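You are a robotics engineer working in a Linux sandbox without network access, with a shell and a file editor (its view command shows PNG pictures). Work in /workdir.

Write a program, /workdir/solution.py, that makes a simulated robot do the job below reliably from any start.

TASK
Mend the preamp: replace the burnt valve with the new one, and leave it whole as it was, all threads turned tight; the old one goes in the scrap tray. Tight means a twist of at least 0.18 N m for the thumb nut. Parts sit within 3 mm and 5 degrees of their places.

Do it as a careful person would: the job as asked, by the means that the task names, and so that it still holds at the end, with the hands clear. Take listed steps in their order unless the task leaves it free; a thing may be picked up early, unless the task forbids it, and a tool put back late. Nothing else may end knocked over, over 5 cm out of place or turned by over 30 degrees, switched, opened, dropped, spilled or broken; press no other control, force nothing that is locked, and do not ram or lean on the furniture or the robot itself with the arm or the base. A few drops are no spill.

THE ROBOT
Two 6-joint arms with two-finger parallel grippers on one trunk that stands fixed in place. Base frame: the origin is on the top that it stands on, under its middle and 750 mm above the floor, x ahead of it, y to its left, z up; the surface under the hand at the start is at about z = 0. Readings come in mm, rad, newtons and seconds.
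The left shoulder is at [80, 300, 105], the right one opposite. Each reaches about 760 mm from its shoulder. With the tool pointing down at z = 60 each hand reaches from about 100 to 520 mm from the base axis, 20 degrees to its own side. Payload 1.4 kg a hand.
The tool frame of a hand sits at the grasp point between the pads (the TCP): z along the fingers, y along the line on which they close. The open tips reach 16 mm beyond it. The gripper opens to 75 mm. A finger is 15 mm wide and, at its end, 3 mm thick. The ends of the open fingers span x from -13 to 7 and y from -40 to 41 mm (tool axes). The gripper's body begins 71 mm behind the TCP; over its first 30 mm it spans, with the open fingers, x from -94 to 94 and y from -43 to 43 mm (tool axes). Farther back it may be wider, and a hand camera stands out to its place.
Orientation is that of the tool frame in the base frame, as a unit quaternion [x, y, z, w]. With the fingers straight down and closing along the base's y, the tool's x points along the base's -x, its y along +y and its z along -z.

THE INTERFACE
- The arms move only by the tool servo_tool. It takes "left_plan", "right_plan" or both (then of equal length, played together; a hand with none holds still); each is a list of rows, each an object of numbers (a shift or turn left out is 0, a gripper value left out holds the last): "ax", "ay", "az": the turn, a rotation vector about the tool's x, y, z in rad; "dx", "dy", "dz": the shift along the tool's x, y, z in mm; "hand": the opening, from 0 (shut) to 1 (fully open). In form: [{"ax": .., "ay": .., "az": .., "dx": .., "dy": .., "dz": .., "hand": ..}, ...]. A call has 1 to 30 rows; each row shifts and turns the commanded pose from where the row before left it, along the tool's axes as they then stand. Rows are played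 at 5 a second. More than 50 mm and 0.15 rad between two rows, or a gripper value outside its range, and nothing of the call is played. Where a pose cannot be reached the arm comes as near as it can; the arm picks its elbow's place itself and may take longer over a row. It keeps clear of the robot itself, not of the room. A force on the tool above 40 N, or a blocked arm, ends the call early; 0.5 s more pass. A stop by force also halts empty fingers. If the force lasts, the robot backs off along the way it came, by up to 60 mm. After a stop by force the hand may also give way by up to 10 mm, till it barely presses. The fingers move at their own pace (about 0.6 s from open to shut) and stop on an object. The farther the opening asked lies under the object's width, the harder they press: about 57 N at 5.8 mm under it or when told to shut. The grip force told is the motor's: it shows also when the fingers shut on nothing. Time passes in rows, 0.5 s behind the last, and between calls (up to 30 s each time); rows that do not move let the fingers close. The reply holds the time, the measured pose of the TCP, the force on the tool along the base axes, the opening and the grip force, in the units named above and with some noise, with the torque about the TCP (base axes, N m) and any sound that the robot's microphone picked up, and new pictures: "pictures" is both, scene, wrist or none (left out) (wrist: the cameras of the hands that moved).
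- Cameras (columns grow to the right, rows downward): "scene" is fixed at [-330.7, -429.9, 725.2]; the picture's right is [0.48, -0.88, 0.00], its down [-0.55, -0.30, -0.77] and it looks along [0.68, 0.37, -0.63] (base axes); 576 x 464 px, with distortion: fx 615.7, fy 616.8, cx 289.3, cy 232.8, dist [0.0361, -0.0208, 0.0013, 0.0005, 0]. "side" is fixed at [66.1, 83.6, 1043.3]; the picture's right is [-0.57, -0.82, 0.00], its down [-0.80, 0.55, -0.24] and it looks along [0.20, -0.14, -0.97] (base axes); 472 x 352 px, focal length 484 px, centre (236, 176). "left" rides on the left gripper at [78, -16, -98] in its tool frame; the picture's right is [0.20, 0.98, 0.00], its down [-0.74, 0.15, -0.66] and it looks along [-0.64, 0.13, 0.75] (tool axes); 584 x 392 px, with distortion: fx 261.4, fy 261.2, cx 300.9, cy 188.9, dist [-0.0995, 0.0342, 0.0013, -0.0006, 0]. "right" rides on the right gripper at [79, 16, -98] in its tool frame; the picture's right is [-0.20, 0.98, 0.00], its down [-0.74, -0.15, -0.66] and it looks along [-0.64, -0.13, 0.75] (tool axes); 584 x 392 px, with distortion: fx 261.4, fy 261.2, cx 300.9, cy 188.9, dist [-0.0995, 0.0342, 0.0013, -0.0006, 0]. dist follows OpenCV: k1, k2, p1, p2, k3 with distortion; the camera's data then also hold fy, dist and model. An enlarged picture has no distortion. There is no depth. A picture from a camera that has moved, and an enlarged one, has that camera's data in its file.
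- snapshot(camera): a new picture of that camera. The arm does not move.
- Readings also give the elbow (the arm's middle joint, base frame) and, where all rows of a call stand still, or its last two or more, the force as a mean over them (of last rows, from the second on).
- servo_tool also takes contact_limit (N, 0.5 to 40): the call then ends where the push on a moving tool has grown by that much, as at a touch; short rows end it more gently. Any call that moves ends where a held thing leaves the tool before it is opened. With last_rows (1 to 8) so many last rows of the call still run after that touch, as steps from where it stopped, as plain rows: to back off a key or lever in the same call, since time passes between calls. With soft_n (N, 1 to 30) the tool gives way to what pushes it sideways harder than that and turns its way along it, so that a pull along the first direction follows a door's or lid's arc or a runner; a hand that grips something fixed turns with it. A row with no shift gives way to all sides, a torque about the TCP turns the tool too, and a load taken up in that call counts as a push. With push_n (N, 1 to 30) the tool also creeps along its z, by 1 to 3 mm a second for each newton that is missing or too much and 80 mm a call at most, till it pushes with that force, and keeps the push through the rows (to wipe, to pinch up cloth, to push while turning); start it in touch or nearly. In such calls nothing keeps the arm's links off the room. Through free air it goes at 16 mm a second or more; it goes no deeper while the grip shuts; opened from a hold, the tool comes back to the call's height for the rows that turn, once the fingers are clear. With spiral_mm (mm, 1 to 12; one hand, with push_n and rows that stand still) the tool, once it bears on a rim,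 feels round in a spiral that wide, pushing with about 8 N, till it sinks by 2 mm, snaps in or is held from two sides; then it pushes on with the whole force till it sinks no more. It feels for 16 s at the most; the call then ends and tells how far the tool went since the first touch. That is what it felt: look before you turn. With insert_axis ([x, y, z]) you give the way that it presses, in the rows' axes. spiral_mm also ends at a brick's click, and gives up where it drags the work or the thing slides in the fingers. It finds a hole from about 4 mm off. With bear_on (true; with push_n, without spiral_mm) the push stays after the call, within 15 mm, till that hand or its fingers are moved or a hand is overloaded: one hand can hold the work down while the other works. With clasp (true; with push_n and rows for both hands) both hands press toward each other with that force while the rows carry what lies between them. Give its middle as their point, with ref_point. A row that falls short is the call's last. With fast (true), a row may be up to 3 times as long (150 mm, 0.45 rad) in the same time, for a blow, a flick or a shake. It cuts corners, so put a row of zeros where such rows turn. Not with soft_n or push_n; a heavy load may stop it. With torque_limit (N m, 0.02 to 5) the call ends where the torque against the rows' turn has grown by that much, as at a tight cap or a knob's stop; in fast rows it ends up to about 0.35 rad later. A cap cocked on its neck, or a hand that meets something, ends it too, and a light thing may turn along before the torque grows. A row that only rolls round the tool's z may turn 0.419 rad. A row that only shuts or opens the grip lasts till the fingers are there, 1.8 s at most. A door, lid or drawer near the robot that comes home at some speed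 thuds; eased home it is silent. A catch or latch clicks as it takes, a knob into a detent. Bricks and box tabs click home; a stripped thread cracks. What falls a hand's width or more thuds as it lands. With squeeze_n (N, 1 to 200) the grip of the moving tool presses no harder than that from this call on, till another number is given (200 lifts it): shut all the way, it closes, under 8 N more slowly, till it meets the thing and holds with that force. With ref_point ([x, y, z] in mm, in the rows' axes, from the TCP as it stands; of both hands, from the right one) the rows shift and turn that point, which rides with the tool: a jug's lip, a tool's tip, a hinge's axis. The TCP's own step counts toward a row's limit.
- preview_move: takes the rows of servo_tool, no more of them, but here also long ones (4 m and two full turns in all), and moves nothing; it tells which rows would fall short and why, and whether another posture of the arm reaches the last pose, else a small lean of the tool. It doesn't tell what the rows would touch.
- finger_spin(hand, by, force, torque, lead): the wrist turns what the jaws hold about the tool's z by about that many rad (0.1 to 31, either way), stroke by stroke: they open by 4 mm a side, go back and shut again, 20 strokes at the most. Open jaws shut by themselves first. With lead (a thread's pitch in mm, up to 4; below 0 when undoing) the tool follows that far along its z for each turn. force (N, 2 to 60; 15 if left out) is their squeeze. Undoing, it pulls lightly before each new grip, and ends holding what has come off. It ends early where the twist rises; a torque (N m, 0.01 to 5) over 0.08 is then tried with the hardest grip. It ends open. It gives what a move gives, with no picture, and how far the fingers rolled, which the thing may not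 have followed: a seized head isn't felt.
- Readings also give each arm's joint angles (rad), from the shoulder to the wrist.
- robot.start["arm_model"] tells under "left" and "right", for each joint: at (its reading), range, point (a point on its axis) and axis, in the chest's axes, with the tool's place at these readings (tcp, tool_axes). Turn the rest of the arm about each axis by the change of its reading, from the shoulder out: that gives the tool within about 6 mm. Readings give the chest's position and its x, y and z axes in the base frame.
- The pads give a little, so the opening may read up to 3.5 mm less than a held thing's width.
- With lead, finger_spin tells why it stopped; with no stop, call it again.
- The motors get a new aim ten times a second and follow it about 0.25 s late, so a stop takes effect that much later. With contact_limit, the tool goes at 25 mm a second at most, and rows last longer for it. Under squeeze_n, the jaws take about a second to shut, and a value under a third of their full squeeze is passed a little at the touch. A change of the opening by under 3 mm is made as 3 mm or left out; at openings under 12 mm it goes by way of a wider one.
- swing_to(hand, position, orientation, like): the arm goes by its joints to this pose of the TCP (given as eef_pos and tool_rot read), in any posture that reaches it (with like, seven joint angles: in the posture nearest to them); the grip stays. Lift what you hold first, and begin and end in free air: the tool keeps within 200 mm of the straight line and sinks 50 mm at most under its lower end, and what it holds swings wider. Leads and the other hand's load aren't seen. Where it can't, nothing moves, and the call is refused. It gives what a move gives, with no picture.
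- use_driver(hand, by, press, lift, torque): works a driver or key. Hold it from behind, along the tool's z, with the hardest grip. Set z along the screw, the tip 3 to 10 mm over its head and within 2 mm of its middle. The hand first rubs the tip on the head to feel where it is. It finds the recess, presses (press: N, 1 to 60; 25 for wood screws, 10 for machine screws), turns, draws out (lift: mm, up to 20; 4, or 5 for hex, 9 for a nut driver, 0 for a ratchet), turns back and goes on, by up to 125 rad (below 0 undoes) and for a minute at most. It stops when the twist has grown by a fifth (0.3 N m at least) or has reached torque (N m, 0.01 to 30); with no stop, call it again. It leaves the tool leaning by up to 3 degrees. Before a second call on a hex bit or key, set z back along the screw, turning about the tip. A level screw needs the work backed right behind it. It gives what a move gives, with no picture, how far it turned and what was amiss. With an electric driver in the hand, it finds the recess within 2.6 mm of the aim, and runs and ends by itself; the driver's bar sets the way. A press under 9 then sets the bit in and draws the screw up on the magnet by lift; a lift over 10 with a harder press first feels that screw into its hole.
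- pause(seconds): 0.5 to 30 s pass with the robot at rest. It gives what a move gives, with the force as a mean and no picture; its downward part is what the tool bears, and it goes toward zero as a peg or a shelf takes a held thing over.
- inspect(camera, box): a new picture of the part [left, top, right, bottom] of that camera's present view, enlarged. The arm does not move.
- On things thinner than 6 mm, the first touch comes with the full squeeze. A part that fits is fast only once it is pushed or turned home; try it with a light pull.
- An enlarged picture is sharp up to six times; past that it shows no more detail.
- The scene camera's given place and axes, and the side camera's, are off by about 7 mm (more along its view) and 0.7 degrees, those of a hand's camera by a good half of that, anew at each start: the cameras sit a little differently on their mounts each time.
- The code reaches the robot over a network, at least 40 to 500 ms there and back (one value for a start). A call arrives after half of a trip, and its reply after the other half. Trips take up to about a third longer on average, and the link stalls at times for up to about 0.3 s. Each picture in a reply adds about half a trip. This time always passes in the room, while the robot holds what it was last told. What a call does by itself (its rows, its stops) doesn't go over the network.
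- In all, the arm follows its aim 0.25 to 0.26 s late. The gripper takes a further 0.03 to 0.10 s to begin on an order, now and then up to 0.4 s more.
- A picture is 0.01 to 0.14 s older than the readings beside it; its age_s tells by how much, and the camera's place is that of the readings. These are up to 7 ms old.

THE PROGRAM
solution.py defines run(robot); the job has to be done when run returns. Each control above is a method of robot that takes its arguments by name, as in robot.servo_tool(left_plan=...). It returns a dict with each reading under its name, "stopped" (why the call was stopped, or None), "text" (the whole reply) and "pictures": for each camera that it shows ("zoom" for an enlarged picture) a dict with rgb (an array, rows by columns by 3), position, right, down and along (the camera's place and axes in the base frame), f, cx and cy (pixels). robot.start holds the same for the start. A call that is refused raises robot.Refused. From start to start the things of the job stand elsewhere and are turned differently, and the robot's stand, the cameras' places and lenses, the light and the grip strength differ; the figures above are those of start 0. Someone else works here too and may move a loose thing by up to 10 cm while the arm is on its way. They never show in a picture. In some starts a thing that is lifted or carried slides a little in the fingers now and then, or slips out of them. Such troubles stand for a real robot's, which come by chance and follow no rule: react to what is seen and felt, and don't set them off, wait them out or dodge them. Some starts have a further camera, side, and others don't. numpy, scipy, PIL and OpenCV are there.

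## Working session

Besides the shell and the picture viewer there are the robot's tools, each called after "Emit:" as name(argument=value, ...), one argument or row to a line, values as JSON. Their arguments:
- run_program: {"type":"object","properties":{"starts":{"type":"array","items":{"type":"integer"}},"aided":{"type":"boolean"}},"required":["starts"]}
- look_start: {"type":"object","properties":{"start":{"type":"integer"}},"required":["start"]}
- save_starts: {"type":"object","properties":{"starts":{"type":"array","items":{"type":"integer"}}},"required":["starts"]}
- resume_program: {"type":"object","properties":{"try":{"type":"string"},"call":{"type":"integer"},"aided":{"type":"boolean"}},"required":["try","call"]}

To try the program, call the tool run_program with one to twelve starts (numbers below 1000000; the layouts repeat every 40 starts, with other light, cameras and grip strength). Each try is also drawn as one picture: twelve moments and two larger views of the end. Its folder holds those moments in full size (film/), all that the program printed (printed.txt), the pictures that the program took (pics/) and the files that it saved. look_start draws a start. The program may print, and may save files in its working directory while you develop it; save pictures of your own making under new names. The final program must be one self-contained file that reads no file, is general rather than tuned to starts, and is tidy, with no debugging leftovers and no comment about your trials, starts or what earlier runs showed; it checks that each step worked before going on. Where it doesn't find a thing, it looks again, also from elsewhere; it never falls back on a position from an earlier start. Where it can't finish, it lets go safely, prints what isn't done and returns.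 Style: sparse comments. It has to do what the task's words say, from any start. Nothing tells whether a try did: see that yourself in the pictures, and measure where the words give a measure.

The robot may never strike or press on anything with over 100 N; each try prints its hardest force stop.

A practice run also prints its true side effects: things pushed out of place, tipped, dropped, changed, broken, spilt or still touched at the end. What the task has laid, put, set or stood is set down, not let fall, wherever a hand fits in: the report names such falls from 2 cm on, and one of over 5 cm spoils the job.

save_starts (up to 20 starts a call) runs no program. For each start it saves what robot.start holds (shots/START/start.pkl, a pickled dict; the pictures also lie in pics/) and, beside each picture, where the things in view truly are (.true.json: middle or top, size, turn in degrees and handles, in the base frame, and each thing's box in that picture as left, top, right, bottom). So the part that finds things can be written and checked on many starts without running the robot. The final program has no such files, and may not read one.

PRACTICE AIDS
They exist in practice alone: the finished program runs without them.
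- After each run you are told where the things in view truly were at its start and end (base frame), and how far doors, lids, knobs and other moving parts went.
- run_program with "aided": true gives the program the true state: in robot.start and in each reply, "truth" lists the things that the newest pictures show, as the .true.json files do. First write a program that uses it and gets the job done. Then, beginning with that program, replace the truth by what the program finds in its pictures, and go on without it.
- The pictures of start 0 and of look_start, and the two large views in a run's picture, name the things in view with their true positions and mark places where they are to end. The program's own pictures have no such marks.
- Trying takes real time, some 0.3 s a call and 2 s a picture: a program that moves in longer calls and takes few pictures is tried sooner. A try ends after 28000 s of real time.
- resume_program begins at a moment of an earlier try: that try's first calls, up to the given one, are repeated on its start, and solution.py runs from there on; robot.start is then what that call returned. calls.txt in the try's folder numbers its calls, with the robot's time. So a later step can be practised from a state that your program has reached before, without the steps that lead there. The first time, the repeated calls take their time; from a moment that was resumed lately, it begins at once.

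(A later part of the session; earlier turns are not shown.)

```bash
cd /workdir; cat lg.sh tl.sh; grep -n CHECK runs/014_start2/log.txt; awk '/CHECK plugged/{f=1} f' runs/014_start2/log.txt | cut -c1-200 | head -150
```

```text
# lg.sh run from to
awk -v a=$2 -v b=$3 '/^  [0-9]+ /{n=$1} n>=a&&n<=b' runs/$1*/log.txt | sed -E "s/\['stops so far: [0-9]+'\]//; s/ rt [0-9]+//; s/ lag \[[^]]*\]//; s/ off \[.*//; s/  +/ /g" | cut -c1-${4:-170}
# tl.sh run nlines [width]
grep -v -E '^(  File|    |Traceback|<run_path>|$)' runs/$1/log.txt | tail -n $2 | sed -E "s/\['stops so far: [0-9]+'\]//; s/ rt [0-9]+//; s/ lag \[[^]]*\]//; s/ off \[.*//; s/  +/ /g" | cut -c1-${3:-170}
16:CHECK nut0 call 12
88:CHECK nut1 call 64
160:CHECK cage call 116
187:CHECK open call 138
217:CHECK laid call 164
262:CHECK aligned call 192
277:CHECK plugged call 204
337:CHECK caged call 249
372:CHECK started1 call 272
453:CHECK down1 call 328
498:CHECK tight1 call 352
529:CHECK started0 call 373
617:CHECK down0 call 434
684:CHECK tight0 call 469
CHECK plugged call 204
travel left [270. 345. 160.] height 164 gap 19
  205 left_=18 t 430.8 rt 996 [268.9 345.6 158.4] F [ 0.6  0.3 -0.2] T [-0.01  0.    0.05] w 40.0 0.1 lag [ 0.   0.5  0.3  0.4  0.5 -0.1]  
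choose [  1.2 116.7   0.2 119.3   0.4 122.    0.6 124.9   0.8 127.9]
travel right [168.31  42.34 115.  ] height 139 gap 21
  206 right=17 t 435.5 rt 1001 [168.   42.4 116.6] F [-0.2 -2.6 -1.2] T [0.03 0.01 0.01] w 75.0 0.0 lag [ 0.3  0.7 -0.5  0.2  0.5  0.5]  
see cage right 58 1.00 79 [168.51  43.2   -0.  ] -166.92 tool in it [ -2.39   5.69 113.81] off [ 0.    1.1  -0.19  0.34  0.83 -0.04]
  208 right=1 t 437.1 rt 1005 [167.5  43.9 114.6] F [-0.5  0.3 -0.2] T [-0.05 -0.05  0.04] w 75.0 0.0 lag [ 0.1  0.7 -0.8 -0.2 -0.4  0.1]  
  209 right=9 t 439.7 rt 1008 [168.8  42.1  46.2] F [-0.6 -0.5  0.2] T [-0.02  0.01 -0.01] w 75.0 0.0 lag [-0.2  1.   0.1 -0.1 -0.4 -0.3]  
see cage right 59 0.96 77 [167.72  43.14  -0.  ] -167.06 tool in it [-0.77  0.95 46.96] off [ 0.    1.02 -0.25  0.37  0.75 -0.04]
  211 right=12 t 443.5 rt 1013 [168.4  41.7  44.3] F [-0.4  0.3  1.2] T [0.02 0.   0.03] w 75.0 0.1 lag [ 0.1 -0.3 -0.  -0.2 -0.1 -0.1]  
  212 right=12 t 446.8 rt 1016 [167.2  43.5  45.5] F [ 0.5 -0.4  0.1] T [ 0.    0.01 -0.01] w 75.0 0.1 lag [-0.1 -0.  -0.1  0.1  0.  -0. ]  
  213 right=1 squee=40 t 448.4 rt 1019 [167.2  43.5  45.5] F [0.  0.9 0.3] T [-0.03 -0.08  0.  ] w 55.8 40.4 lag [-0.1 -0.  -0.1  0.1  0.  -0. ]  
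in hand cage 60 10 0.95 58 [-0.31  0.17 45.03] axis [-8.86  0.06]
  215 right=4 t 450.6 rt 1023 [167.6  42.4  61.1] F [-1.5 -0.3 -2.2] T [ 0.03 -0.01 -0.01] w 55.8 39.9 lag [ 0.  -1.  -1.   0.8  0.   0.1]  
vantage [110.   -60.   196.05] 58.20883279437098 0.23018168190270988
travel right [110.   -60.   196.05] height 191 gap 5
  216 right=14 t 455.4 rt 1032 [109.8 -61.9 196. ] F [ 0.7  0.3 -0.7] T [0.   0.01 0.01] w 55.8 40.4 lag [ 0.3 -0.4  0.4  0.2 -0.3  0.1]  
scan ['0.94/164', '0.94/164', '0.46/74', '0.50/81', '0.49/55', '0.29/63']
seek preamp right 61 [ 299.2 -141.2   -0. ] -96.61384617233469 off [0.   1.05 0.22 0.29 0.69 0.05]
travel right [ 304.01 -101.18  187.03] height 191 gap 17
  218 right=10 t 461.4 rt 1047 [ 304.1 -101.7  186.5] F [-1.1 -1.3 -3.6] T [-0.02 -0.04 -0.01] w 55.8 40.4 lag [ 0.   0.4 -0.5  0.2  0.  -0.2]  
in hand cage 62 10 0.98 61 [-0.32  0.21 44.89] axis [-8.83 -0.09]
  220 right=12 t 465.2 rt 1059 [ 303.2 -100.3  181.3] F [ 0.7 -0.7 -2.6] T [0.02 0.01 0.01] w 55.8 40.6 lag [-0.  -0.1 -0.2  0.1  0.4  0.2]  
  221 right=12 t 468.5 rt 1066 [ 305.  -100.3  182.3] F [ 1.   0.4 -1.9] T [0.   0.01 0.03] w 55.8 40.8 lag [ 0.1 -0.4  0.3 -0.1  0.1  0.1]  
  222 right=6 t 470.5 rt 1070 [304.6 -99.8 160.2] F [ 1.8  2.  -0.5] T [-0.03  0.03  0.01] w 55.8 40.6 lag [ 0.1 -0.7  0.6 -0.1  0.4  0.4]  
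  223 right=6 t 472.6 rt 1074 [ 304.5 -102.   139.4] F [ 0.6  0.9 -0.8] T [-0.04  0.02  0.01] w 55.8 40.2 lag [ 0.  -0.8  0.9 -0.8  0.4  0.4]  
see preamp right 63 1.00 32 [ 298.31 -141.9     0.  ] -96.90 tool in it [-41.6   -0.69 143.74] off [ 0.    0.53 -0.2   0.69 -0.11  0.1 ]
  225 right=9 t 475.9 rt 1083 [ 302.4 -100.6  100.4] F [-0.4  0.3 -0.9] T [0.02 0.05 0.03] w 55.8 40.4 lag [ 0.1  0.6  0.5 -0.2  0.7  0.3]  
see preamp right 64 1.00 37 [ 298.29 -141.81    0.  ] -96.84 tool in it [-41.24   0.05 100.46] off [ 0.    0.53 -0.2   0.57  0.15  0.08]
in hand cage 65 10 1.00 61 [-0.33  0.34 44.87] axis [-8.85 -0.36]
align [-1.   -0.43 -0.41] [-0.18  0.13  0.05]
  228 right=1 t 478.1 rt 1092 [ 303.8 -101.2  100.5] F [ 0.3  0.  -2. ] T [ 0.   -0.01  0.02] w 55.8 40.2 lag [ 0.1 -0.3  0.7 -0.   0.5  0.4]  
  229 right=12 t 481.4 rt 1098 [ 303.6 -102.9  100.5] F [-0.2  0.2 -2.3] T [-0.03  0.    0.01] w 55.8 40.5 lag [ 0.1 -0.1  0.1 -0.2 -0.1 -0.1]  
  230 right=12 t 484.6 rt 1103 [ 303.5 -102.1  101. ] F [-0.7 -0.3 -2.1] T [ 0.02 -0.01  0.  ] w 55.8 40.3 lag [ 0.  -0.1  0.2 -0.2 -0.   0.1]  
see preamp right 66 1.00 39 [ 298.37 -141.79   -0.  ] -96.80 tool in it [-39.67   0.16 100.3 ] off [ 0.    0.62 -0.13  0.58  0.18  0.08]
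in hand cage 67 10 1.00 61 [-0.34  0.38 44.86] axis [-8.85 -0.44]
align [ 0.9  -0.44 -0.55] [-0.28 -0.29  0.04]
  233 right=1 t 486.7 rt 1109 [ 303.9 -101.2  100.3] F [ 0.9  0.3 -0.7] T [-0.01  0.06  0.02] w 55.8 40.0 lag [ 0.2 -0.8  0.8 -0.4  0.1  0.3]  
  234 right=12 t 490.0 rt 1115 [ 303.8 -101.8  100.9] F [ 0.2  0.2 -1.7] T [-0.01  0.   -0.01] w 55.8 40.4 lag [-0.  -0.1  0.2 -0.2 -0.   0.2]  
see preamp right 68 0.97 37 [ 297.05 -141.94    0.  ] -96.17 tool in it [-43.75   1.98 102.36] off [ 0.    0.44 -0.3   0.28 -0.64  0.11]
in hand cage 69 10 1.00 61 [-0.35  0.39 44.84] axis [-8.85 -0.42]
align [-4.11  1.45  1.52] [-0.17  0.9  -0.35]
  237 right=2 t 492.5 rt 1123 [ 301.2 -102.9  101.2] F [-0.9 -0.9 -2.1] T [0.01 0.   0.01] w 55.8 40.5 lag [ 0.4 -0.3  0.4  0.4  0.5 -0.2]  
  238 right=12 t 495.7 rt 1129 [ 302.5 -101.6  101.4] F [-1.   0.4 -1.8] T [ 0.03 -0.01  0.03] w 55.8 40.4 lag [ 0.1 -0.   0.2 -0.   0.1  0.2]  
  239 right=12 t 499.0 rt 1136 [ 302.5 -101.1  101.2] F [ 0.   0.6 -2.1] T [0.01 0.01 0.01] w 55.8 40.7 lag [-0.  -0.   0.1  0.1 -0.  -0.1]  
  240 right=12 t 502.2 rt 1142 [ 302.4 -101.5  100.3] F [ 0.5  0.7 -2.7] T [ 0.03 -0.02  0.03] w 55.8 40.4 lag [-0.  -0.2  0.2 -0.  -0.1  0.1]  
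see preamp right 70 1.00 37 [ 297.1  -142.79    0.  ] -96.51 tool in it [-40.26   0.32 100.1 ] off [ 0.    0.46 -0.27  0.51 -0.4   0.11]
in hand cage 71 10 1.00 61 [-0.36  0.43 44.86] axis [-8.87 -0.5 ]
align [ 0.52 -0.18 -0.76] [-0.1  -0.53  0.39]
  243 right=6 t 505.5 rt 1151 [ 302.8 -102.8   90.1] F [ 0.9  1.4 -1.1] T [-0.04 -0.02  0.  ] w 55.8 40.1 lag [-0.2 -0.6  0.7 -0.4 -0.5  0.3]  
feel 0 [-0.05  0.78 -6.29]
  244 right=6 t 507.5 rt 1155 [ 302.7 -102.1   81.8] F [0.1 1.7 4.8] T [-0.05  0.19 -0.04] w 55.8 40.9 lag [ 0.   1.   1.3 -1.  -0.2 -0.4]  
see preamp right 72 1.00 39 [ 297.07 -143.76   -0.  ] -96.83 tool in it [-40.45   0.79  81.33] off [ 0.    0.52 -0.21  0.7   0.    0.09]
cage at [-40.03   0.57  36.46]
  246 right=1 t 509.3 rt 1161 [ 302.7 -103.7   81.3] F [-0.1  0.3  1.1] T [-0.05  0.07 -0.03] w 55.8 40.4 lag [ 0.   0.6  0.6 -0.4 -0.2 -0.3]  
  247 right=1 squee=200 t 510.5 rt 1162 [ 302.7 -103.7   81.3] F [-0.7 -0.5 -0.2] T [ 0.01  0.05 -0.01] w 74.8 0.1 lag [ 0.   0.6  0.6 -0.4 -0.2 -0.4]  
  248 right=8 t 512.9 rt 1165 [ 303.7 -102.8  145.3] F [ 0.  -1.9 -0.9] T [-0.01 -0.02  0.03] w 74.8 0.0 lag [ 0.   0.9 -0.6  0.7 -0.2 -0.1]  
see preamp right 73 1.00 74 [ 298.02 -141.43   -0.  ] -96.72 tool in it [-38.99   1.35 144.84] off [ 0.    0.56 -0.16  0.63  0.07  0.06]
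measure cage 73 1.00 80 [-38.82   0.63  35.95] [-0.04 -0.22  0.18]
CHECK caged call 249
choose [0.  0.1 0.2 2.2 4.8]
travel right [150.64 -46.19  52.16] height 152 gap 22
  250 right=12 t 517.6 rt 1174 [150.6 -45.9  53. ] F [ 0.3  0.7 -0.3] T [-0.01  0.01  0.01] w 43.8 0.0 lag [ 0.2  0.9  0.5 -0.3  0.2 -0. ]  
see thumb nut right 74 0.84 54 [149.95 -44.09  -0.35] 70.62 tool in it [-1.55 -1.18 53.35] off [ 0.    0.56 -0.16  0.63  0.07  0.06]
  252 right=1 t 519.2 rt 1178 [149.9 -45.2  52.6] F [-0.5 -1.9 -0.7] T [ 0.01  0.   -0.03] w 43.8 0.1 lag [ 0.3  0.9 -0.8  0.1 -0.5 -0.3]  
  253 right=5 t 521.1 rt 1179 [149.6 -42.8  18.9] F [-0.2 -0.8  0.9] T [-0.03 -0.01  0.03] w 43.8 0.2 lag [ 0.1  0.7  0.6 -0.2 -0.4  0.4]  
see thumb nut right 75 0.67 43 [147.93 -43.99   0.77] 70.62 tool in it [ 1.64 -1.2  18.11] off [ 0.    0.56 -0.16  0.63  0.07  0.06]
  255 right=12 t 524.9 rt 1186 [149.6 -44.5  19.9] F [ 0.  -0.8 -0.2] T [0.   0.04 0.01] w 43.8 0.0 lag [ 0.1 -0.2  0.2 -0.2 -0.4  0.1]  
  256 right=12 t 528.1 rt 1189 [148.4 -44.2  19.7] F [-0.5 -0.5  0. ] T [-0.02 -0.03  0.03] w 43.8 0.1 lag [ 0.1 -0.1  0.1 -0.1 -0.1  0. ]  
  257 right=1 squee=200 t 529.8 rt 1191 [148.5 -44.   19.7] F [-0.5 -0.3  0.7] T [ 0.03  0.02 -0.01] w 25.5 50.3 lag [ 0.1 -0.1  0.1 -0.1 -0.1  0. ]  
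in hand thumb nut 76 40 0.64 25 [ 1.97 -0.39 17.14] axis [-0.87 -0.23]
  259 right=4 t 532.1 rt 1196 [148.7 -43.7  38.8] F [-0.2  0.9 -1.6] T [ 0.03  0.01 -0.01] w 25.5 50.2 lag [ 0.1 -1.  -0.4  0.3 -0.1  0.1]  
range [-43.99 156.01] 0.7
travel right [308.19 -39.97 161.14] height 149 gap 14
  260 right=17 t 536.8 rt 1203 [308.6 -41.2 161.8] F [-0.8 -1.  -1.2] T [ 0.03 -0.02 -0.02] w 25.5 49.9 lag [ 0.   0.5 -0.3 -0.  -0.  -0.3]  
see preamp right 77 0.93 117 [ 299.04 -146.88    0.  ] -96.41 tool in it [-103.7    -2.41  160.98] off [ 0.    0.75 -0.17  1.19  0.48  0.07]
in hand thumb nut 78 40 0.56 22 [ 1.67 -0.34 17.65] axis [-0.29 -0.29]
  263 right=4 t 539.9 rt 1211 [308.7 -46.  149.2] F [ 0.9  1.6 -0.1] T [-0.02  0.02  0.  ] w 25.5 50.4 lag [-0.2 -0.5  0.4 -0.3  0.5 -0.7]  
see preamp right 79 0.96 121 [ 298.58 -147.57   -0.  ] -96.33 tool in it [-101.62   -2.08  148.35] off [-0.    0.61  0.17  1.11  0.28 -0.11]
in hand thumb nut 80 40 0.54 21 [ 2.08 -0.29 17.04] axis [-0.3  -0.31]
align [ 0.17  0.35 -0.7 ] [ 0.07 -0.28 -0.19]
  266 right=5 t 543.2 rt 1223 [306.8 -46.3 144.6] F [0.3 1.7 4. ] T [ 0.01  0.06 -0.01] w 25.5 49.7 lag [ 0.1  0.1  1.1 -0.9  0.5 -0.4]  
feel 0 [ 0.91  0.47 -0.46]
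  267 right=10 t 546.0 rt 1233 [306.1 -45.6 144.3] F [0.4 1.3 2.7] T [ 0.02  0.05 -0.02] w 25.5 50.0 lag [ 0.2  0.1  1.  -0.5  0.4  0.2]  
feel 1 [ 1.81  0.13 -0.79]
  268 right=15 t 549.9 rt 1242 [307.6 -46.7 144.2] F [1.7 0.5 3.6] T [0.01 0.05 0.02] w 25.5 49.6 lag [ 0.4  0.   1.  -0.5  0.   0.5]  
feel 2 [-0.11  0.52 -0.8 ]
  269 right=22 t 555.2 rt 1250 [305.9 -45.  143.8] F [1.5 1.6 2.4] T [-0.02 -0.01 -0.03] w 25.5 49.9 lag [ 0.3  0.   1.  -0.6 -0.4  0.5]  
feel 3 [ 2.23 -0.42 -1.23]
  270 right=27 t 561.4 rt 1264 [305.7 -43.4 139.1] F [2.4 1.1 0.1] T [-0.01  0.01  0.04] w 25.5 49.2 lag [ 0.4 -0.7  0.9 -0.3 -0.1  0.5]  
feel 4 [ 3.22 -1.64 -5.9 ]
  271 right=3 t 563.0 rt 1269 [308.3 -45.3 136.4] F [0.1 1.3 0.7] T [-0.26  0.21 -0.04] w 25.8 50.6 lag [-0.3 -0.   0.5 -0.1  0.4 -0.4]  
see preamp right 81 0.99 116 [ 298.35 -146.15    0.  ] -96.35 tool in it [-102.25   -1.31  137.91] off [-0.    0.45  0.03  1.03  0.12 -0.1 ]
nut at [-101.59    0.68  120.87]
CHECK started1 call 272
range [-44.48 155.52] 0.7
  273 right=13 squee=15 fast=True torqu=0.2 t 567.2 rt 1281 [309.4 -44.5 137.5] F [0.4 2.8 2.4] T [-0.06  0.    0.03] w 26.0 16.4 lag [-0.4 -0.7  0.9 -0.5  0.5  0.5]  
stroke 0 5.6 [-102.24   -0.22  137.48] yaw -44
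  274 right=1 t 568.3 rt 1283 [309.  -45.3 137.7] F [-0.4  1.7 -5.5] T [ 0.02 -0.02  0.01] w 26.0 16.2 lag [-0.4 -0.6 -0.8  0.5  0.4  0.3]  
  275 right=13 fast=True t 572.0 rt 1286 [310.5 -46.7 139.6] F [1.6 2.6 1. ] T [-0.01 -0.01  0.03] w 44.0 0.1 lag [-0.2 -0.6  0.7 -0.5 -0.1 -0.6]  
see preamp right 82 0.89 119 [ 298.52 -143.92    0.  ] -95.96 tool in it [-99.11   1.95 139.29] off [-0.    0.48  0.04  0.78 -0.05 -0.1 ]
measure thumb nut 82 0.55 35 [-101.      0.    119.64] [0. 0. 0.]
  277 right=1 t 573.8 rt 1291 [307.9 -43.4 140.1] F [-1.2 -1.3 -1. ] T [-0.02 -0.03  0.  ] w 44.0 0.0 lag [ 0.2  0.8 -0.6  0.2 -0.2  0.1]  
  278 right=13 squee=15 fast=True torqu=0.2 t 578.4 rt 1301 [309.2 -43.  138.2] F [-0.9  0.6 -0.2] T [ 0.09 -0.07  0.05] w 26.2 13.4 lag [-0.4 -0.6  1.1 -0.7  0.2  0.8]  
stroke 1 5.1 [-101.46    0.15  138.19] yaw -44
  279 right=1 t 579.5 rt 1303 [309.2 -43.5 137.5] F [0.8 1.5 0.2] T [-0.06 -0.01  0.06] w 26.2 13.1 lag [-0.2 -0.1  0.1  0.8  0.   0.4]  
  280 right=13 fast=True t 583.2 rt 1308 [309.9 -44.2 137.2] F [-0.5  0.6 -0.6] T [ 0.   -0.03 -0.02] w 44.2 0.0 lag [-0.  -0.4  0.2  0.   0.1 -0.3]  
see preamp right 83 0.98 122 [ 298.83 -145.25    0.  ] -96.15 tool in it [-101.28    0.36  137.55] off [-0.    0.44  0.02  0.85  0.09 -0.1 ]
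measure thumb nut 83 0.61 39 [-101.32    0.23  119.21] [-0.11 -0.29 -0.  ]
  282 right=1 t 585.0 rt 1312 [309.3 -44.5 139.6] F [-0.1 -0.5 -0.2] T [ 0.03 -0.01  0.04] w 44.2 0.1 lag [-0.4 -0.1 -0.4  0.2 -0.4 -0.6]  
  283 right=13 squee=15 fast=True torqu=0.2 t 589.7 rt 1319 [308.7 -43.1 138. ] F [-0.7  0.2  0.9] T [ 0.01 -0.03  0.07] w 25.8 13.0 lag [-0.4 -0.3  0.6 -0.2  0.2  0.5]  
stroke 2 4.7 [-102.66   -1.18  138.03] yaw -44
  284 right=1 t 590.7 rt 1321 [308.6 -43.5 137.8] F [-1.7 -0.2  0. ] T [0.   0.02 0.04] w 25.8 13.0 lag [-0.4  0.9 -1.   0.8  0.8  0.4]  
  285 right=13 fast=True t 594.4 rt 1326 [310.1 -45.7 136.3] F [1.4 1.8 0.3] T [-0.02  0.   -0.06] w 43.8 0.1 lag [-0.1 -0.6  0.2 -0.1  0.2 -0.7]  
see preamp right 84 0.89 113 [ 297.58 -143.96   -0.  ] -96.27 tool in it [-99.66   1.55 136.29] off [-0.    0.43  0.01  0.77 -0.08 -0.1 ]
measure thumb nut 84 0.55 35 [-101.      0.    118.65] [0. 0. 0.]
  287 right=1 t 596.2 rt 1330 [307.5 -44.1 137.2] F [-0.5 -0.7 -1.3] T [0.04 0.   0.01] w 43.8 0.0 lag [ 0.2  0.4 -0.9  0.3  0.1  0.1]  
  288 right=13 squee=15 fast=True torqu=0.2 t 600.8 rt 1337 [309.3 -42.9 137.1] F [2.3 1.9 2.5] T [-0.05 -0.03  0.06] w 26.2 12.9 lag [-0.3 -0.4  0.8 -0.3  0.3  0.4]  
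stroke 3 4.1 [-101.78    0.58  137.05] yaw -44
  289 right=1 t 601.9 rt 1340 [309.  -43.1 137.2] F [-1.8  0.7  0. ] T [ 0.03 -0.03  0.03] w 26.0 12.6 lag [-0.2  0.9 -1.   0.9  0.3  0. ]  
  290 right=13 fast=True t 605.5 rt 1344 [309.8 -43.8 137.7] F [0.5 0.7 0.4] T [-0.03  0.03 -0.02] w 44.0 0.0 lag [-0.1 -0.5  0.5 -0.2  0.2 -0.3]  
see preamp right 85 0.88 112 [ 298.57 -143.96   -0.  ] -95.96 tool in it [-100.5     0.82  137.68] off [-0.    0.44  0.02  0.81 -0.01 -0.1 ]
measure thumb nut 85 0.53 34 [-101.     0.   118.1] [0. 0. 0.]
  292 right=1 t 607.3 rt 1349 [308.4 -44.1 137.8] F [ 0.2 -0.3 -0.6] T [-0.02 -0.01  0.01] w 44.0 0.1 lag [-0.   0.8 -0.7  0.3 -0.3  0.1]  
  293 right=13 squee=15 fast=True torqu=0.2 t 611.9 rt 1356 [309.2 -42.8 136.2] F [1.5 2.2 2.1] T [-0.1   0.03  0.05] w 26.5 9.0 lag [-0.2 -0.5  0.8 -0.4  0.3  0.7]  
stroke 4 3.5 [-101.7     0.09  136.17] yaw -44
  294 right=1 t 612.9 rt 1358 [309.1 -43.3 135.4] F [-2.1 -1.6 -0.9] T [ 0.03 -0.01  0.06] w 26.5 8.5 lag [-0.1  0.5 -1.   0.7  0.5  0.4]  
  295 right=13 fast=True t 616.6 rt 1362 [309.8 -43.6 136. ] F [ 0.6  0.  -0.8] T [-0.01 -0.01 -0.02] w 44.5 0.1 lag [-0.1 -0.6  0.5 -0.2  0.2 -0.4]  
see preamp right 86 0.89 112 [ 298.47 -143.82    0.  ] -95.99 tool in it [-100.97    0.85  136.28] off [-0.    0.41 -0.01  0.8  -0.01 -0.1 ]
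measure thumb nut 86 0.59 38 [-101.27    0.18  117.76] [-0.13 -0.23 -0.  ]
  297 right=1 t 618.4 rt 1366 [308.3 -43.4 136.6] F [ 0.6 -0.6 -0.9] T [ 0.   -0.04  0.01] w 44.5 0.0 lag [ 0.  -0.4 -0.6  0.5 -0.1  0.1]  
  298 right=13 squee=15 fast=True torqu=0.2 t 623.2 rt 1375 [308.7 -42.7 136.9] F [0.7 2.1 2.9] T [-0.09 -0.02  0.1 ] w 25.8 12.5 lag [-0.3 -0.   0.5 -0.2  0.5  0.2]  
stroke 5 3.2 [-101.61   -0.41  136.95] yaw -45
  299 right=1 t 624.3 rt 1378 [308.4 -42.5 136.1] F [-3.9 -1.9  0.5] T [ 0.12 -0.15  0.01] w 26.0 12.9 lag [-0.5  0.7 -0.8  0.5  0.4 -0.6]  
  300 right=13 fast=True t 628.0 rt 1384 [309.5 -42.9 136.4] F [ 0.9  1.4 -0.3] T [-0.01  0.02 -0.04] w 43.8 0.1 lag [-0.2 -0.7  0.8 -0.4  0.2 -0.4]  
see preamp right 87 0.89 112 [ 298.47 -143.63    0.  ] -95.94 tool in it [-101.52    0.35  136.19] off [-0.    0.43  0.    0.78 -0.08 -0.1 ]
measure thumb nut 87 0.56 36 [-101.23    0.19  117.19] [-0.09 -0.16 -0.  ]
  302 right=1 t 629.8 rt 1387 [309.3 -43.7 135.5] F [0.8 1.8 0.6] T [-0.03  0.02  0.03] w 43.8 0.1 lag [-0.2 -0.6  0.4 -0.2 -0.2 -0.3]  
  303 right=13 squee=15 fast=True torqu=0.2 t 634.4 rt 1397 [309.  -42.5 134.2] F [1.4 1.6 1.9] T [-0.02  0.    0.09] w 26.2 13.8 lag [-0.2 -0.4  0.4 -0.1 -0.   0.2]  
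stroke 6 2.6 [-101.71   -0.02  134.24] yaw -45
  304 right=1 t 635.5 rt 1400 [307.9 -42.6 133.8] F [-2.2 -0.4  0.2] T [ 0.08 -0.09  0.02] w 26.2 13.1 lag [ 0.   0.4 -0.8  0.4  0.7 -0.5]  
  305 right=13 fast=True t 639.2 rt 1404 [309.5 -43.1 135.7] F [-1.   0.4  0.5] T [0.05 0.   0.01] w 44.2 0.0 lag [-0.2 -0.6  0.6 -0.3  0.2 -0.5]  
see preamp right 88 0.89 113 [ 298.91 -143.73    0.  ] -96.00 tool in it [-101.19   -0.04  136.08] off [-0.    0.38 -0.03  0.8  -0.08 -0.1 ]
measure thumb nut 88 0.56 36 [-101.18    0.18  116.56] [-0.1  -0.14 -0.  ]
  307 right=1 t 640.9 rt 1409 [308.5 -43.6 135.2] F [-1.   0.6 -0.4] T [-0.02  0.    0.02] w 44.2 0.1 lag [-0.3  0.1  0.1  0.  -0.2 -0.6]  
  308 right=13 squee=15 fast=True torqu=0.2 t 645.6 rt 1421 [309.7 -43.4 133.4] F [-1.   0.8 -0.9] T [ 0.1  -0.07  0.07] w 26.2 12.1 lag [-0.3 -0.6  0.7 -0.4  0.3  0.6]  
stroke 7 2.0 [-100.86    0.23  133.41] yaw -44
  309 right=1 t 646.6 rt 1424 [309.2 -43.8 133.9] F [-3.  -0.6 -5. ] T [ 0.05 -0.1  -0.01] w 26.2 12.4 lag [-0.2 -0.1 -1.   0.5  0.1  0.1]  
  310 right=13 fast=True t 650.9 rt 1430 [308.5 -42.9 135.5] F [0.9 2.2 1.1] T [-0.03  0.01 -0.01] w 44.2 0.1 lag [-0.3 -0.4  0.5 -0.3  0.  -0.5]  
```

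View /workdir/runs/014_start2/film.png

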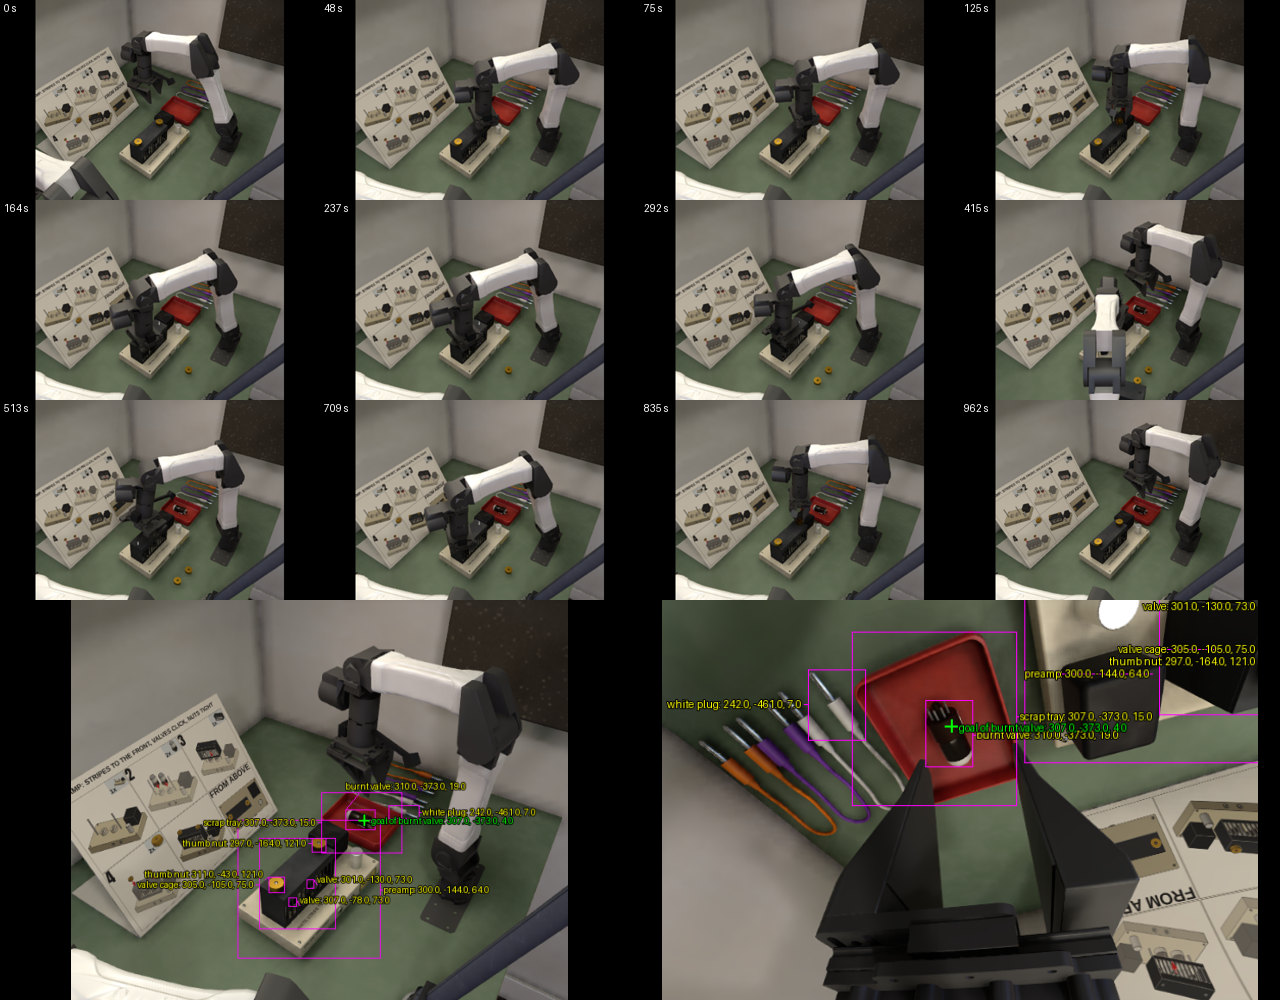

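```bash
cd /workdir; awk '/CHECK down1/{f=1} /CHECK tight1/{f=0} f' runs/014_start2/log.txt | grep -E '^(twist|height|measure)' | cut -c1-120; echo; awk '/CHECK down0/{f=1} f' runs/014_start2/log.txt | grep -E '^(twist|height|measure)|crack|heard' | cut -c1-120; sh lg.sh 014_start2 322 330; sh lg.sh 014_start2 428 436
```

```text
twist 1 0.1 0.1 lag 0.21
twist 2 0.5 0.12 lag 0.36
twist 3 0.7 0.18 lag 0.46
twist 4 1.8 0.21 lag 0.49
twist 5 2.7 0.13 lag 0.45
twist 6 4.0 0.28 lag 0.45
twist 7 5.0 0.29 lag 0.45
twist 8 5.6 0.32 lag 0.51
twist 9 6.5 0.25 lag 0.49
twist 10 7.5 0.22 lag 0.52
twist 11 8.2 0.42 lag 0.59
twist 12 8.6 0.37 lag 0.64
twist 13 10.1 0.29 lag 0.60
twist 14 10.6 0.34 lag 0.68
twist 15 11.9 0.42 lag 0.60
twist 16 13.0 0.31 lag 0.60
twist 17 13.6 0.35 lag 0.66
twist 18 14.5 0.55 lag 0.67
measure thumb nut 93 0.64 41 [-101.     -0.15  115.91] [0.12 0.02 0.  ]
height 1.9092070276108615

twist 2 2.0 0.01 lag 0.06
twist 4 4.1 0.06 lag 0.08
twist 6 5.9 0.03 lag 0.07
twist 8 8.0 0.04 lag 0.09
twist 10 10.0 0.04 lag 0.06
twist 12 12.0 0.01 lag 0.08
twist 14 14.3 0.05 lag 0.02
twist 16 16.1 0.02 lag 0.08
twist 18 18.0 0.03 lag 0.05
twist 20 20.1 0.0 lag 0.06
twist 22 22.1 0.02 lag 0.06
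twist 24 24.0 0.0 lag 0.07
twist 26 26.0 0.05 lag 0.06
twist 28 27.9 -0.01 lag 0.10
twist 30 30.1 -0.01 lag 0.05
twist 32 32.0 0.01 lag 0.07
twist 34 33.8 0.03 lag 0.11
twist 36 36.2 0.04 lag 0.04
twist 38 36.6 0.04 lag -0.03
twist 40 37.1 0.01 lag -0.07
twist 42 37.8 -0.03 lag -0.08
twist 44 38.2 0.02 lag -0.08
twist 46 38.9 -0.04 lag -0.08
twist 48 39.2 0.0 lag -0.08
twist 50 40.0 0.0 lag -0.08
twist 52 40.4 0.04 lag -0.08
twist 54 41.0 0.0 lag -0.08
twist 56 41.4 0.0 lag -0.08
twist 58 42.0 0.0 lag -0.06
measure thumb nut 114 0.67 43 [ 20.41  -0.64 112.53] [ 0.56 -0.53  0.  ]
height -1.4657481183285483
 322 right=1 t 678.9 [308.8 -42.9 134.2] F [ 1. 2.6 -0.4] T [ 0. 0.03 -0.03] w 44.2 0.1 
 323 right=26 squee=15 fast=False torqu=0.2 t 687.4 [308.8 -43.1 132.4] F [-0.8 1.1 0.2] T [ 0.04 -0.08 0.1 ] w 26.2 12.9 
stroke 10 0.7 [-101.42 -0.45 132.39] yaw -43
 324 right=1 t 688.4 [308.8 -42.8 132.1] F [-0.7 -0.7 -0.3] T [ 0.08 -0.02 0.04] w 26.2 13.6 
 325 right=13 fast=True t 692.0 [309.1 -42.4 133. ] F [ 0.4 1.6 -0.6] T [ 0.01 0.02 -0.04] w 44.2 0.0 
see preamp right 92 0.89 109 [ 299.02 -143.96 -0. ] -95.97 tool in it [-102.53 -0.32 133.25]
measure thumb nut 92 0.69 44 [-101.22 0.24 114.87] [-0.29 -0.18 -0. ]
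 327 right=1 t 693.9 [309.4 -44.1 133.4] F [0.6 1.8 0.7] T [0.03 0.01 0.01] w 44.2 0.2 
 328 right=26 squee=15 fast=False torqu=0.2 t 696.8 [309.7 -41.9 133.3] F [-0.1 1.1 2. ] T [ 0.06 -0.09 0. ] w 26.0 12.8 stopped in row 5 (right hand): the torque grew by
stroke 11 0.3 [-102.66 -0.02 133.28] yaw 142
CHECK down1 call 328
 329 right=1 t 697.8 [309.4 -42.2 133.3] F [0.9 0.9 2. ] T [-0.05 0.07 -0.04] w 26.0 13.3 
 330 right=1 squee=200 t 699.4 [309.9 -42.7 133.3] F [0. 0.1 0.2] T [-0.02 0.01 0.02] w 25.5 47.9 
 322 right=1 t 599.7 [239.7 -50.3 137.8] F [-0.5 0.1 -1. ] T [ 0.03 -0.02 0.06] w 0.0 40.4 
twist 40 39.8 0.06 lag 0.11
 323 right=1 t 600.7 [239.9 -48.9 139.2] F [-1.1 -0.3 -0.5] T [-0.03 0. 0.03] w 0.0 39.8 
twist 41 41.0 0.03 lag 0.09
 324 right=1 t 601.7 [240. -49.7 139. ] F [-1.6 -1.3 -1.4] T [0. 0.01 0.03] w 0.0 39.8 
twist 42 42.0 0.03 lag 0.08
 325 right=1 t 602.7 [240.3 -49.6 138.3] F [-1.4 -1.3 -0.4] T [-0.03 -0.02 0. ] w 0.0 40.1 
twist 43 42.8 0.0 lag 0.12
 326 right=1 t 603.7 [239.5 -49.5 138.3] F [-0.7 -2.1 -0.8] T [0. 0.01 0. ] w 0.0 40.6 
twist 44 43.9 0.0 lag 0.08
 327 right=1 t 604.7 [239.3 -49.1 139.4] F [ 0. -1. 0.4] T [0.01 0. 0.02] w 0.0 40.3 
twist 45 45.0 0.02 lag 0.06
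 328 right=1 t 605.8 [240.1 -48.5 138.6] F [-0.4 0.1 -0.6] T [-0.04 -0.01 0.02] w 0.0 40.3 
twist 46 45.8 0.02 lag 0.11
 329 right=1 t 606.8 [239.8 -50.2 139.1] F [-1.1 -0.7 -1.3] T [ 0.02 0. -0.02] w 0.0 39.5 
twist 47 46.9 -0.02 lag 0.11
 330 right=1 t 607.7 [239.9 -49.1 138.3] F [-1.2 -2.8 -1.4] T [ 0.02 0. -0.01] w 0.0 40.3 
twist 48 47.7 -0.01 lag 0.11
 428 right=1 t 890.0 [ 298. -164.8 134.1] F [1.2 1.1 1.4] T [ 0.02 0.04 -0.01] w 43.8 0.0 
 429 right=26 squee=15 fast=False torqu=0.2 t 900.8 [ 297.3 -166.3 131.5] F [ 0.8 -0.8 2. ] T [ 0.08 -0.06 0.01] w 25.8 10.8 
stroke 11 0.4 [ 22.74 -0.2 131.45] yaw -59
 430 right=1 t 901.9 [ 297.2 -164.9 131.9] F [-0.5 -0.9 -4.5] T [ 0.04 -0.02 0.02] w 25.8 10.6 
 431 right=13 fast=True t 905.6 [ 297.3 -165.6 133.5] F [ 0.7 0.3 -1. ] T [-0.02 0.02 0. ] w 43.8 0.0 
see preamp right 113 0.80 265 [ 300.36 -143.31 -0. ] -96.27 tool in it [ 21.94 -0.36 133.34]
measure thumb nut 113 0.97 63 [ 21.35 -0.15 114.83] [ 0.02 0.25 -0. ]
 433 right=1 t 907.4 [ 297.3 -164.6 132.3] F [ 0.2 -0.4 -0.7] T [ 0. -0.04 0.03] w 43.8 0.1 
 434 right=27 squee=15 fast=False torqu=0.2 t 918.5 [ 307.1 -182. 130.1] F [-0.1 0.5 0.5] T [-0.01 -0.02 -0.02] w 0.0 5.3 stopped in row 27 (right hand): the held thing l
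stroke 12 0.3 [ 37.77 10.89 130.13] yaw -60
CHECK down0 call 434
 435 right=1 t 919.5 [ 306.8 -181.2 130.3] F [ 0.9 -0.5 -0.8] T [-0.02 -0.03 0. ] w 0.0 5.3 
 436 right=1 squee=200 t 920.6 [ 306.8 -181.2 130.3] F [ 0.6 -0.4 -0.6] T [-0.02 0. 0. ] w 0.0 5.7 
 428 right=1 t 755.1 [ 264.2 -171.6 134. ] F [-0.1 1. 0.7] T [-0.2 0.12 0.07] w 25.2 51.3 
twist 54 53.4 0.07 lag 0.20
 429 right=1 t 756.1 [ 263.6 -170.4 134.3] F [ 1.3 0. -0.4] T [-0.1 0.42 0.06] w 25.2 51.2 
twist 56 55.5 0.06 lag 0.15
 430 right=1 t 757.1 [ 263.8 -170.5 134.1] F [1. 1.1 2.8] T [-0.11 0. 0.06] w 25.2 51.4 
twist 58 57.1 0.06 lag 0.23
 431 right=1 t 758.0 [ 263.7 -171.3 134.1] F [ 1. -0.5 1.3] T [-0.03 0.01 0.01] w 25.2 51.4 
 432 right=1 squee=200 t 759.2 [ 263.3 -170.6 134.1] F [-0.3 -0.2 0.3] T [ 0.03 -0.02 0. ] w 44.2 0.1 
 433 right=5 t 761.0 [ 264.8 -170. 165.1] F [-1.6 -0.1 -0.3] T [-0.02 -0.04 0.01] w 44.2 0.0 
see preamp right 104 0.92 176 [ 262.49 -149.9 0. ] -75.58 tool in it [ 21.6 -0.08 166.04]
measure thumb nut 104 0.77 50 [ 20.79 -0.44 114.21] [ 0.35 -0.24 -0. ]
height 0.2105219596523682
CHECK tight0 call 434
travel right [ 270. -345. 160.] height 163 gap 21
 435 right=12 t 765.0 [ 273.7 -345.4 160.7] F [-0.5 1.2 -0.8] T [ 0.02 0. -0.03] w 44.2 0.0 
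```

```bash
cd /workdir; for s in 2 8 22 5; do echo == $s; awk '/CHECK laid/{f=1} /CHECK plugged/{f=0} f' runs/014_start$s/log.txt | grep -E '^(stripe|align|feel|push|in hand|measure)|snap' | cut -c1-130; done
```

```text
== 2
measure new valve 40 0.85 47 [ 0.27  0.12 19.98] [-0.47 -0.24  0.  ]
stripe 8.2 off axis -35 -2.6
stripe 1.9 off axis 65 10.2
in hand new valve 43 10 0.92 44 [ 1.08  0.2  44.89] axis [-27.98   0.72]
stripe 1.8 off axis 67 9.9
in hand new valve 44 10 0.94 45 [ 1.54  0.43 44.54] axis [-27.74   0.76]
stripe 1.2 off axis 67 11.5
in hand new valve 47 10 0.94 45 [ 1.75  0.7  44.41] axis [-27.57   0.41]
stripe 2.4 off axis 65 7.9
in hand new valve 49 10 0.89 42 [ 1.98  0.98 43.49] axis [-28.78   0.15]
align [-1.85 -3.86 -3.28] [-0.77  2.26  7.6 ]
stripe 2.3 off axis 66 0.2
in hand new valve 51 10 0.89 42 [ 1.87  1.01 43.56] axis [-28.83   0.01]
align [-0.51  0.12  0.94] [-0.06 -0.09  0.42]
feel 0 [ 0.36 -1.62 -6.05]
  197 left_=16 t 419.2 rt 974 [ 325.7 -127.    95.8] F [-0.5  0.7  1.1] T [ 0.02 -0.14  0.05] w 27.0 29.7 lag [0.  0.7 1.  0.5 0.4
stripe 2.1 off axis 65 -0.5
in hand new valve 55 10 0.89 42 [ 1.94  1.06 43.45] axis [-29.12  -0.04]
push 25 [-14.88  -0.62  52.48] [-0.29  0.42 -0.6 ]
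measure new valve 57 0.82 40 [-14.74  -0.69  53.03] [-0.01 -0.36 -0.55]
== 8
measure new valve 40 0.89 50 [ 0.05 -0.19 19.94] [-0.16 -0.26  0.  ]
stripe 8.5 off axis -11 -0.8
stripe 2.1 off axis 66 7.9
in hand new valve 43 10 0.91 42 [ 0.76  0.18 45.49] axis [-27.99   0.48]
stripe 0.6 off axis 69 3.2
in hand new valve 44 10 0.91 42 [ 1.22  0.29 45.21] axis [-27.68   0.28]
stripe 0.7 off axis 70 3.1
in hand new valve 47 10 0.89 41 [ 1.47  0.44 45.08] axis [-27.54   0.19]
stripe 2.4 off axis 66 -1.0
in hand new valve 49 10 0.76 35 [ 1.56  0.9  44.27] axis [-28.59  -0.01]
align [-2.53 -0.5  -2.86] [-0.    1.91 -1.21]
stripe 2.4 off axis 67 0.2
in hand new valve 51 10 0.91 42 [ 1.65  0.96 44.22] axis [-28.52  -0.06]
align [0.48 0.23 1.53] [ 0.07 -0.27  0.15]
feel 0 [4.85 1.63 1.34]
feel 1 [4.76 2.32 1.93]
feel 2 [6.78 1.52 2.18]
feel 3 [6.68 1.24 2.53]
feel 4 [7.49 0.98 1.57]
stripe 3.9 off axis 64 -1.8
in hand new valve 53 10 0.78 36 [ 1.42  0.95 44.36] axis [-28.59   0.23]
stripe 2.3 off axis 66 1.6
in hand new valve 56 10 0.79 37 [ 1.73  0.94 44.23] axis [-28.59   0.1 ]
stripe 2.7 off axis 66 -0.2
in hand new valve 58 10 0.91 42 [ 1.76  1.   44.2 ] axis [-28.51   0.11]
align [-0.3  -0.44 -1.21] [0.17 0.18 0.08]
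feel 0 [-0.67 -0.12 -5.77]
  214 left_=16 t 397.1 rt 1010 [ 284.  -144.1   96.9] F [0.5 0.  3.2] T [ 0.   -0.04 -0.06] w 26.9 34.4 lag [-0.1  0.9  0.8  0.8  
stripe 2.3 off axis 65 -0.1
in hand new valve 62 10 0.83 39 [ 1.91  1.05 43.98] axis [-28.97   0.08]
push 25 [-14.87  -0.61  52.38] [-0.3   0.57 -0.41]
measure new valve 64 0.91 43 [-14.85  -0.69  52.93] [ 0.09  0.14 -0.36]
== 22
measure new valve 40 0.78 43 [-0.23 -0.19 19.99] [-0.43 -0.08  0.  ]
stripe 7.0 off axis 19 1.1
stripe 2.4 off axis 61 4.2
in hand new valve 43 10 0.81 38 [-0.13  0.09 45.63] axis [-29.19   0.02]
stripe 2.7 off axis 60 -0.1
in hand new valve 44 10 0.98 44 [-0.28 -0.02 45.75] axis [-29.25   0.19]
stripe 3.5 off axis 61 1.4
in hand new valve 47 10 0.91 41 [-0.06  0.11 45.63] axis [-29.13   0.15]
stripe 3.2 off axis 61 -0.6
in hand new valve 49 10 0.85 39 [ 0.04  0.11 45.59] axis [-29.11   0.26]
align [-2.47 -0.73 -1.58] [ 0.15  0.63 -1.04]
stripe 3.3 off axis 62 0.8
in hand new valve 51 10 0.91 41 [-0.04  0.06 45.64] axis [-29.12   0.26]
align [ 0.16  0.36 -0.1 ] [-0.11 -0.11  0.76]
feel 0 [-0.3  -0.74 -4.5 ]
  197 left_=16 t 401.1 rt 995 [ 274.7 -138.2   96.6] F [-1.3  1.2  0.5] T [-0.04 -0.04  0.02] w 27.0 30.9 lag [-0.   0.6  1.   1. 
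stripe 3.5 off axis 62 0.2
in hand new valve 55 10 0.91 42 [ 0.25  0.23 45.58] axis [-29.28   0.16]
push 25 [-13.91  -0.08  51.52] [-0.23  0.26  0.38]
measure new valve 57 0.93 50 [-14.19  -0.23  51.45] [-0.29  0.73  0.38]
== 5
measure new valve 41 0.84 47 [ 0.07 -0.35 19.99] [-0.47  0.13  0.  ]
stripe 7.0 off axis 16 0.9
stripe 2.8 off axis 63 4.2
in hand new valve 44 10 0.89 41 [ 0.49  0.39 45.07] axis [-29.26  -0.13]
stripe 2.4 off axis 62 -0.2
in hand new valve 45 10 0.96 45 [ 0.5   0.51 44.99] axis [-29.22  -0.26]
stripe 3.2 off axis 65 1.9
in hand new valve 48 10 0.85 40 [ 0.67  0.52 44.93] axis [-29.13  -0.2 ]
stripe 3.6 off axis 64 -0.1
in hand new valve 50 10 0.96 45 [ 0.66  0.56 44.94] axis [-29.11  -0.23]
align [-1.16 -2.08  0.78] [ 0.2   0.62 -0.52]
stripe 3.6 off axis 64 -0.2
in hand new valve 52 10 0.85 40 [ 0.77  0.59 44.88] axis [-29.09  -0.19]
align [-0.44  1.1   3.08] [ 0.12 -0.24 -0.16]
stripe 3.3 off axis 63 -0.4
in hand new valve 54 10 0.85 40 [ 0.9   0.65 44.8 ] axis [-28.97  -0.1 ]
align [1.38 1.64 1.75] [ 0.22 -0.49 -0.04]
stripe 3.1 off axis 63 0.1
in hand new valve 56 10 0.94 44 [ 0.78  0.59 44.88] axis [-29.01  -0.09]
align [ 0.27 -0.31  0.05] [-0.1  -0.05  0.15]
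feel 0 [-0.72 -0.43 -5.41]
  211 left_=16 t 395.9 rt 960 [ 228.6 -151.5   96.8] F [-1.1  1.   4.1] T [0.04 0.02 0.01] w 27.0 31.4 lag [0.1 0.7 1.  0.7 0.2 0.
stripe 3.5 off axis 64 0.3
in hand new valve 60 10 0.91 43 [ 0.85  0.64 44.65] axis [-29.76  -0.14]
push 25 [-14.76  -0.58  52.2 ] [-0.42  0.94  0.29]
measure new valve 62 0.89 49 [-14.77  -0.76  52.63] [-0.12  0.29  0.17]
```

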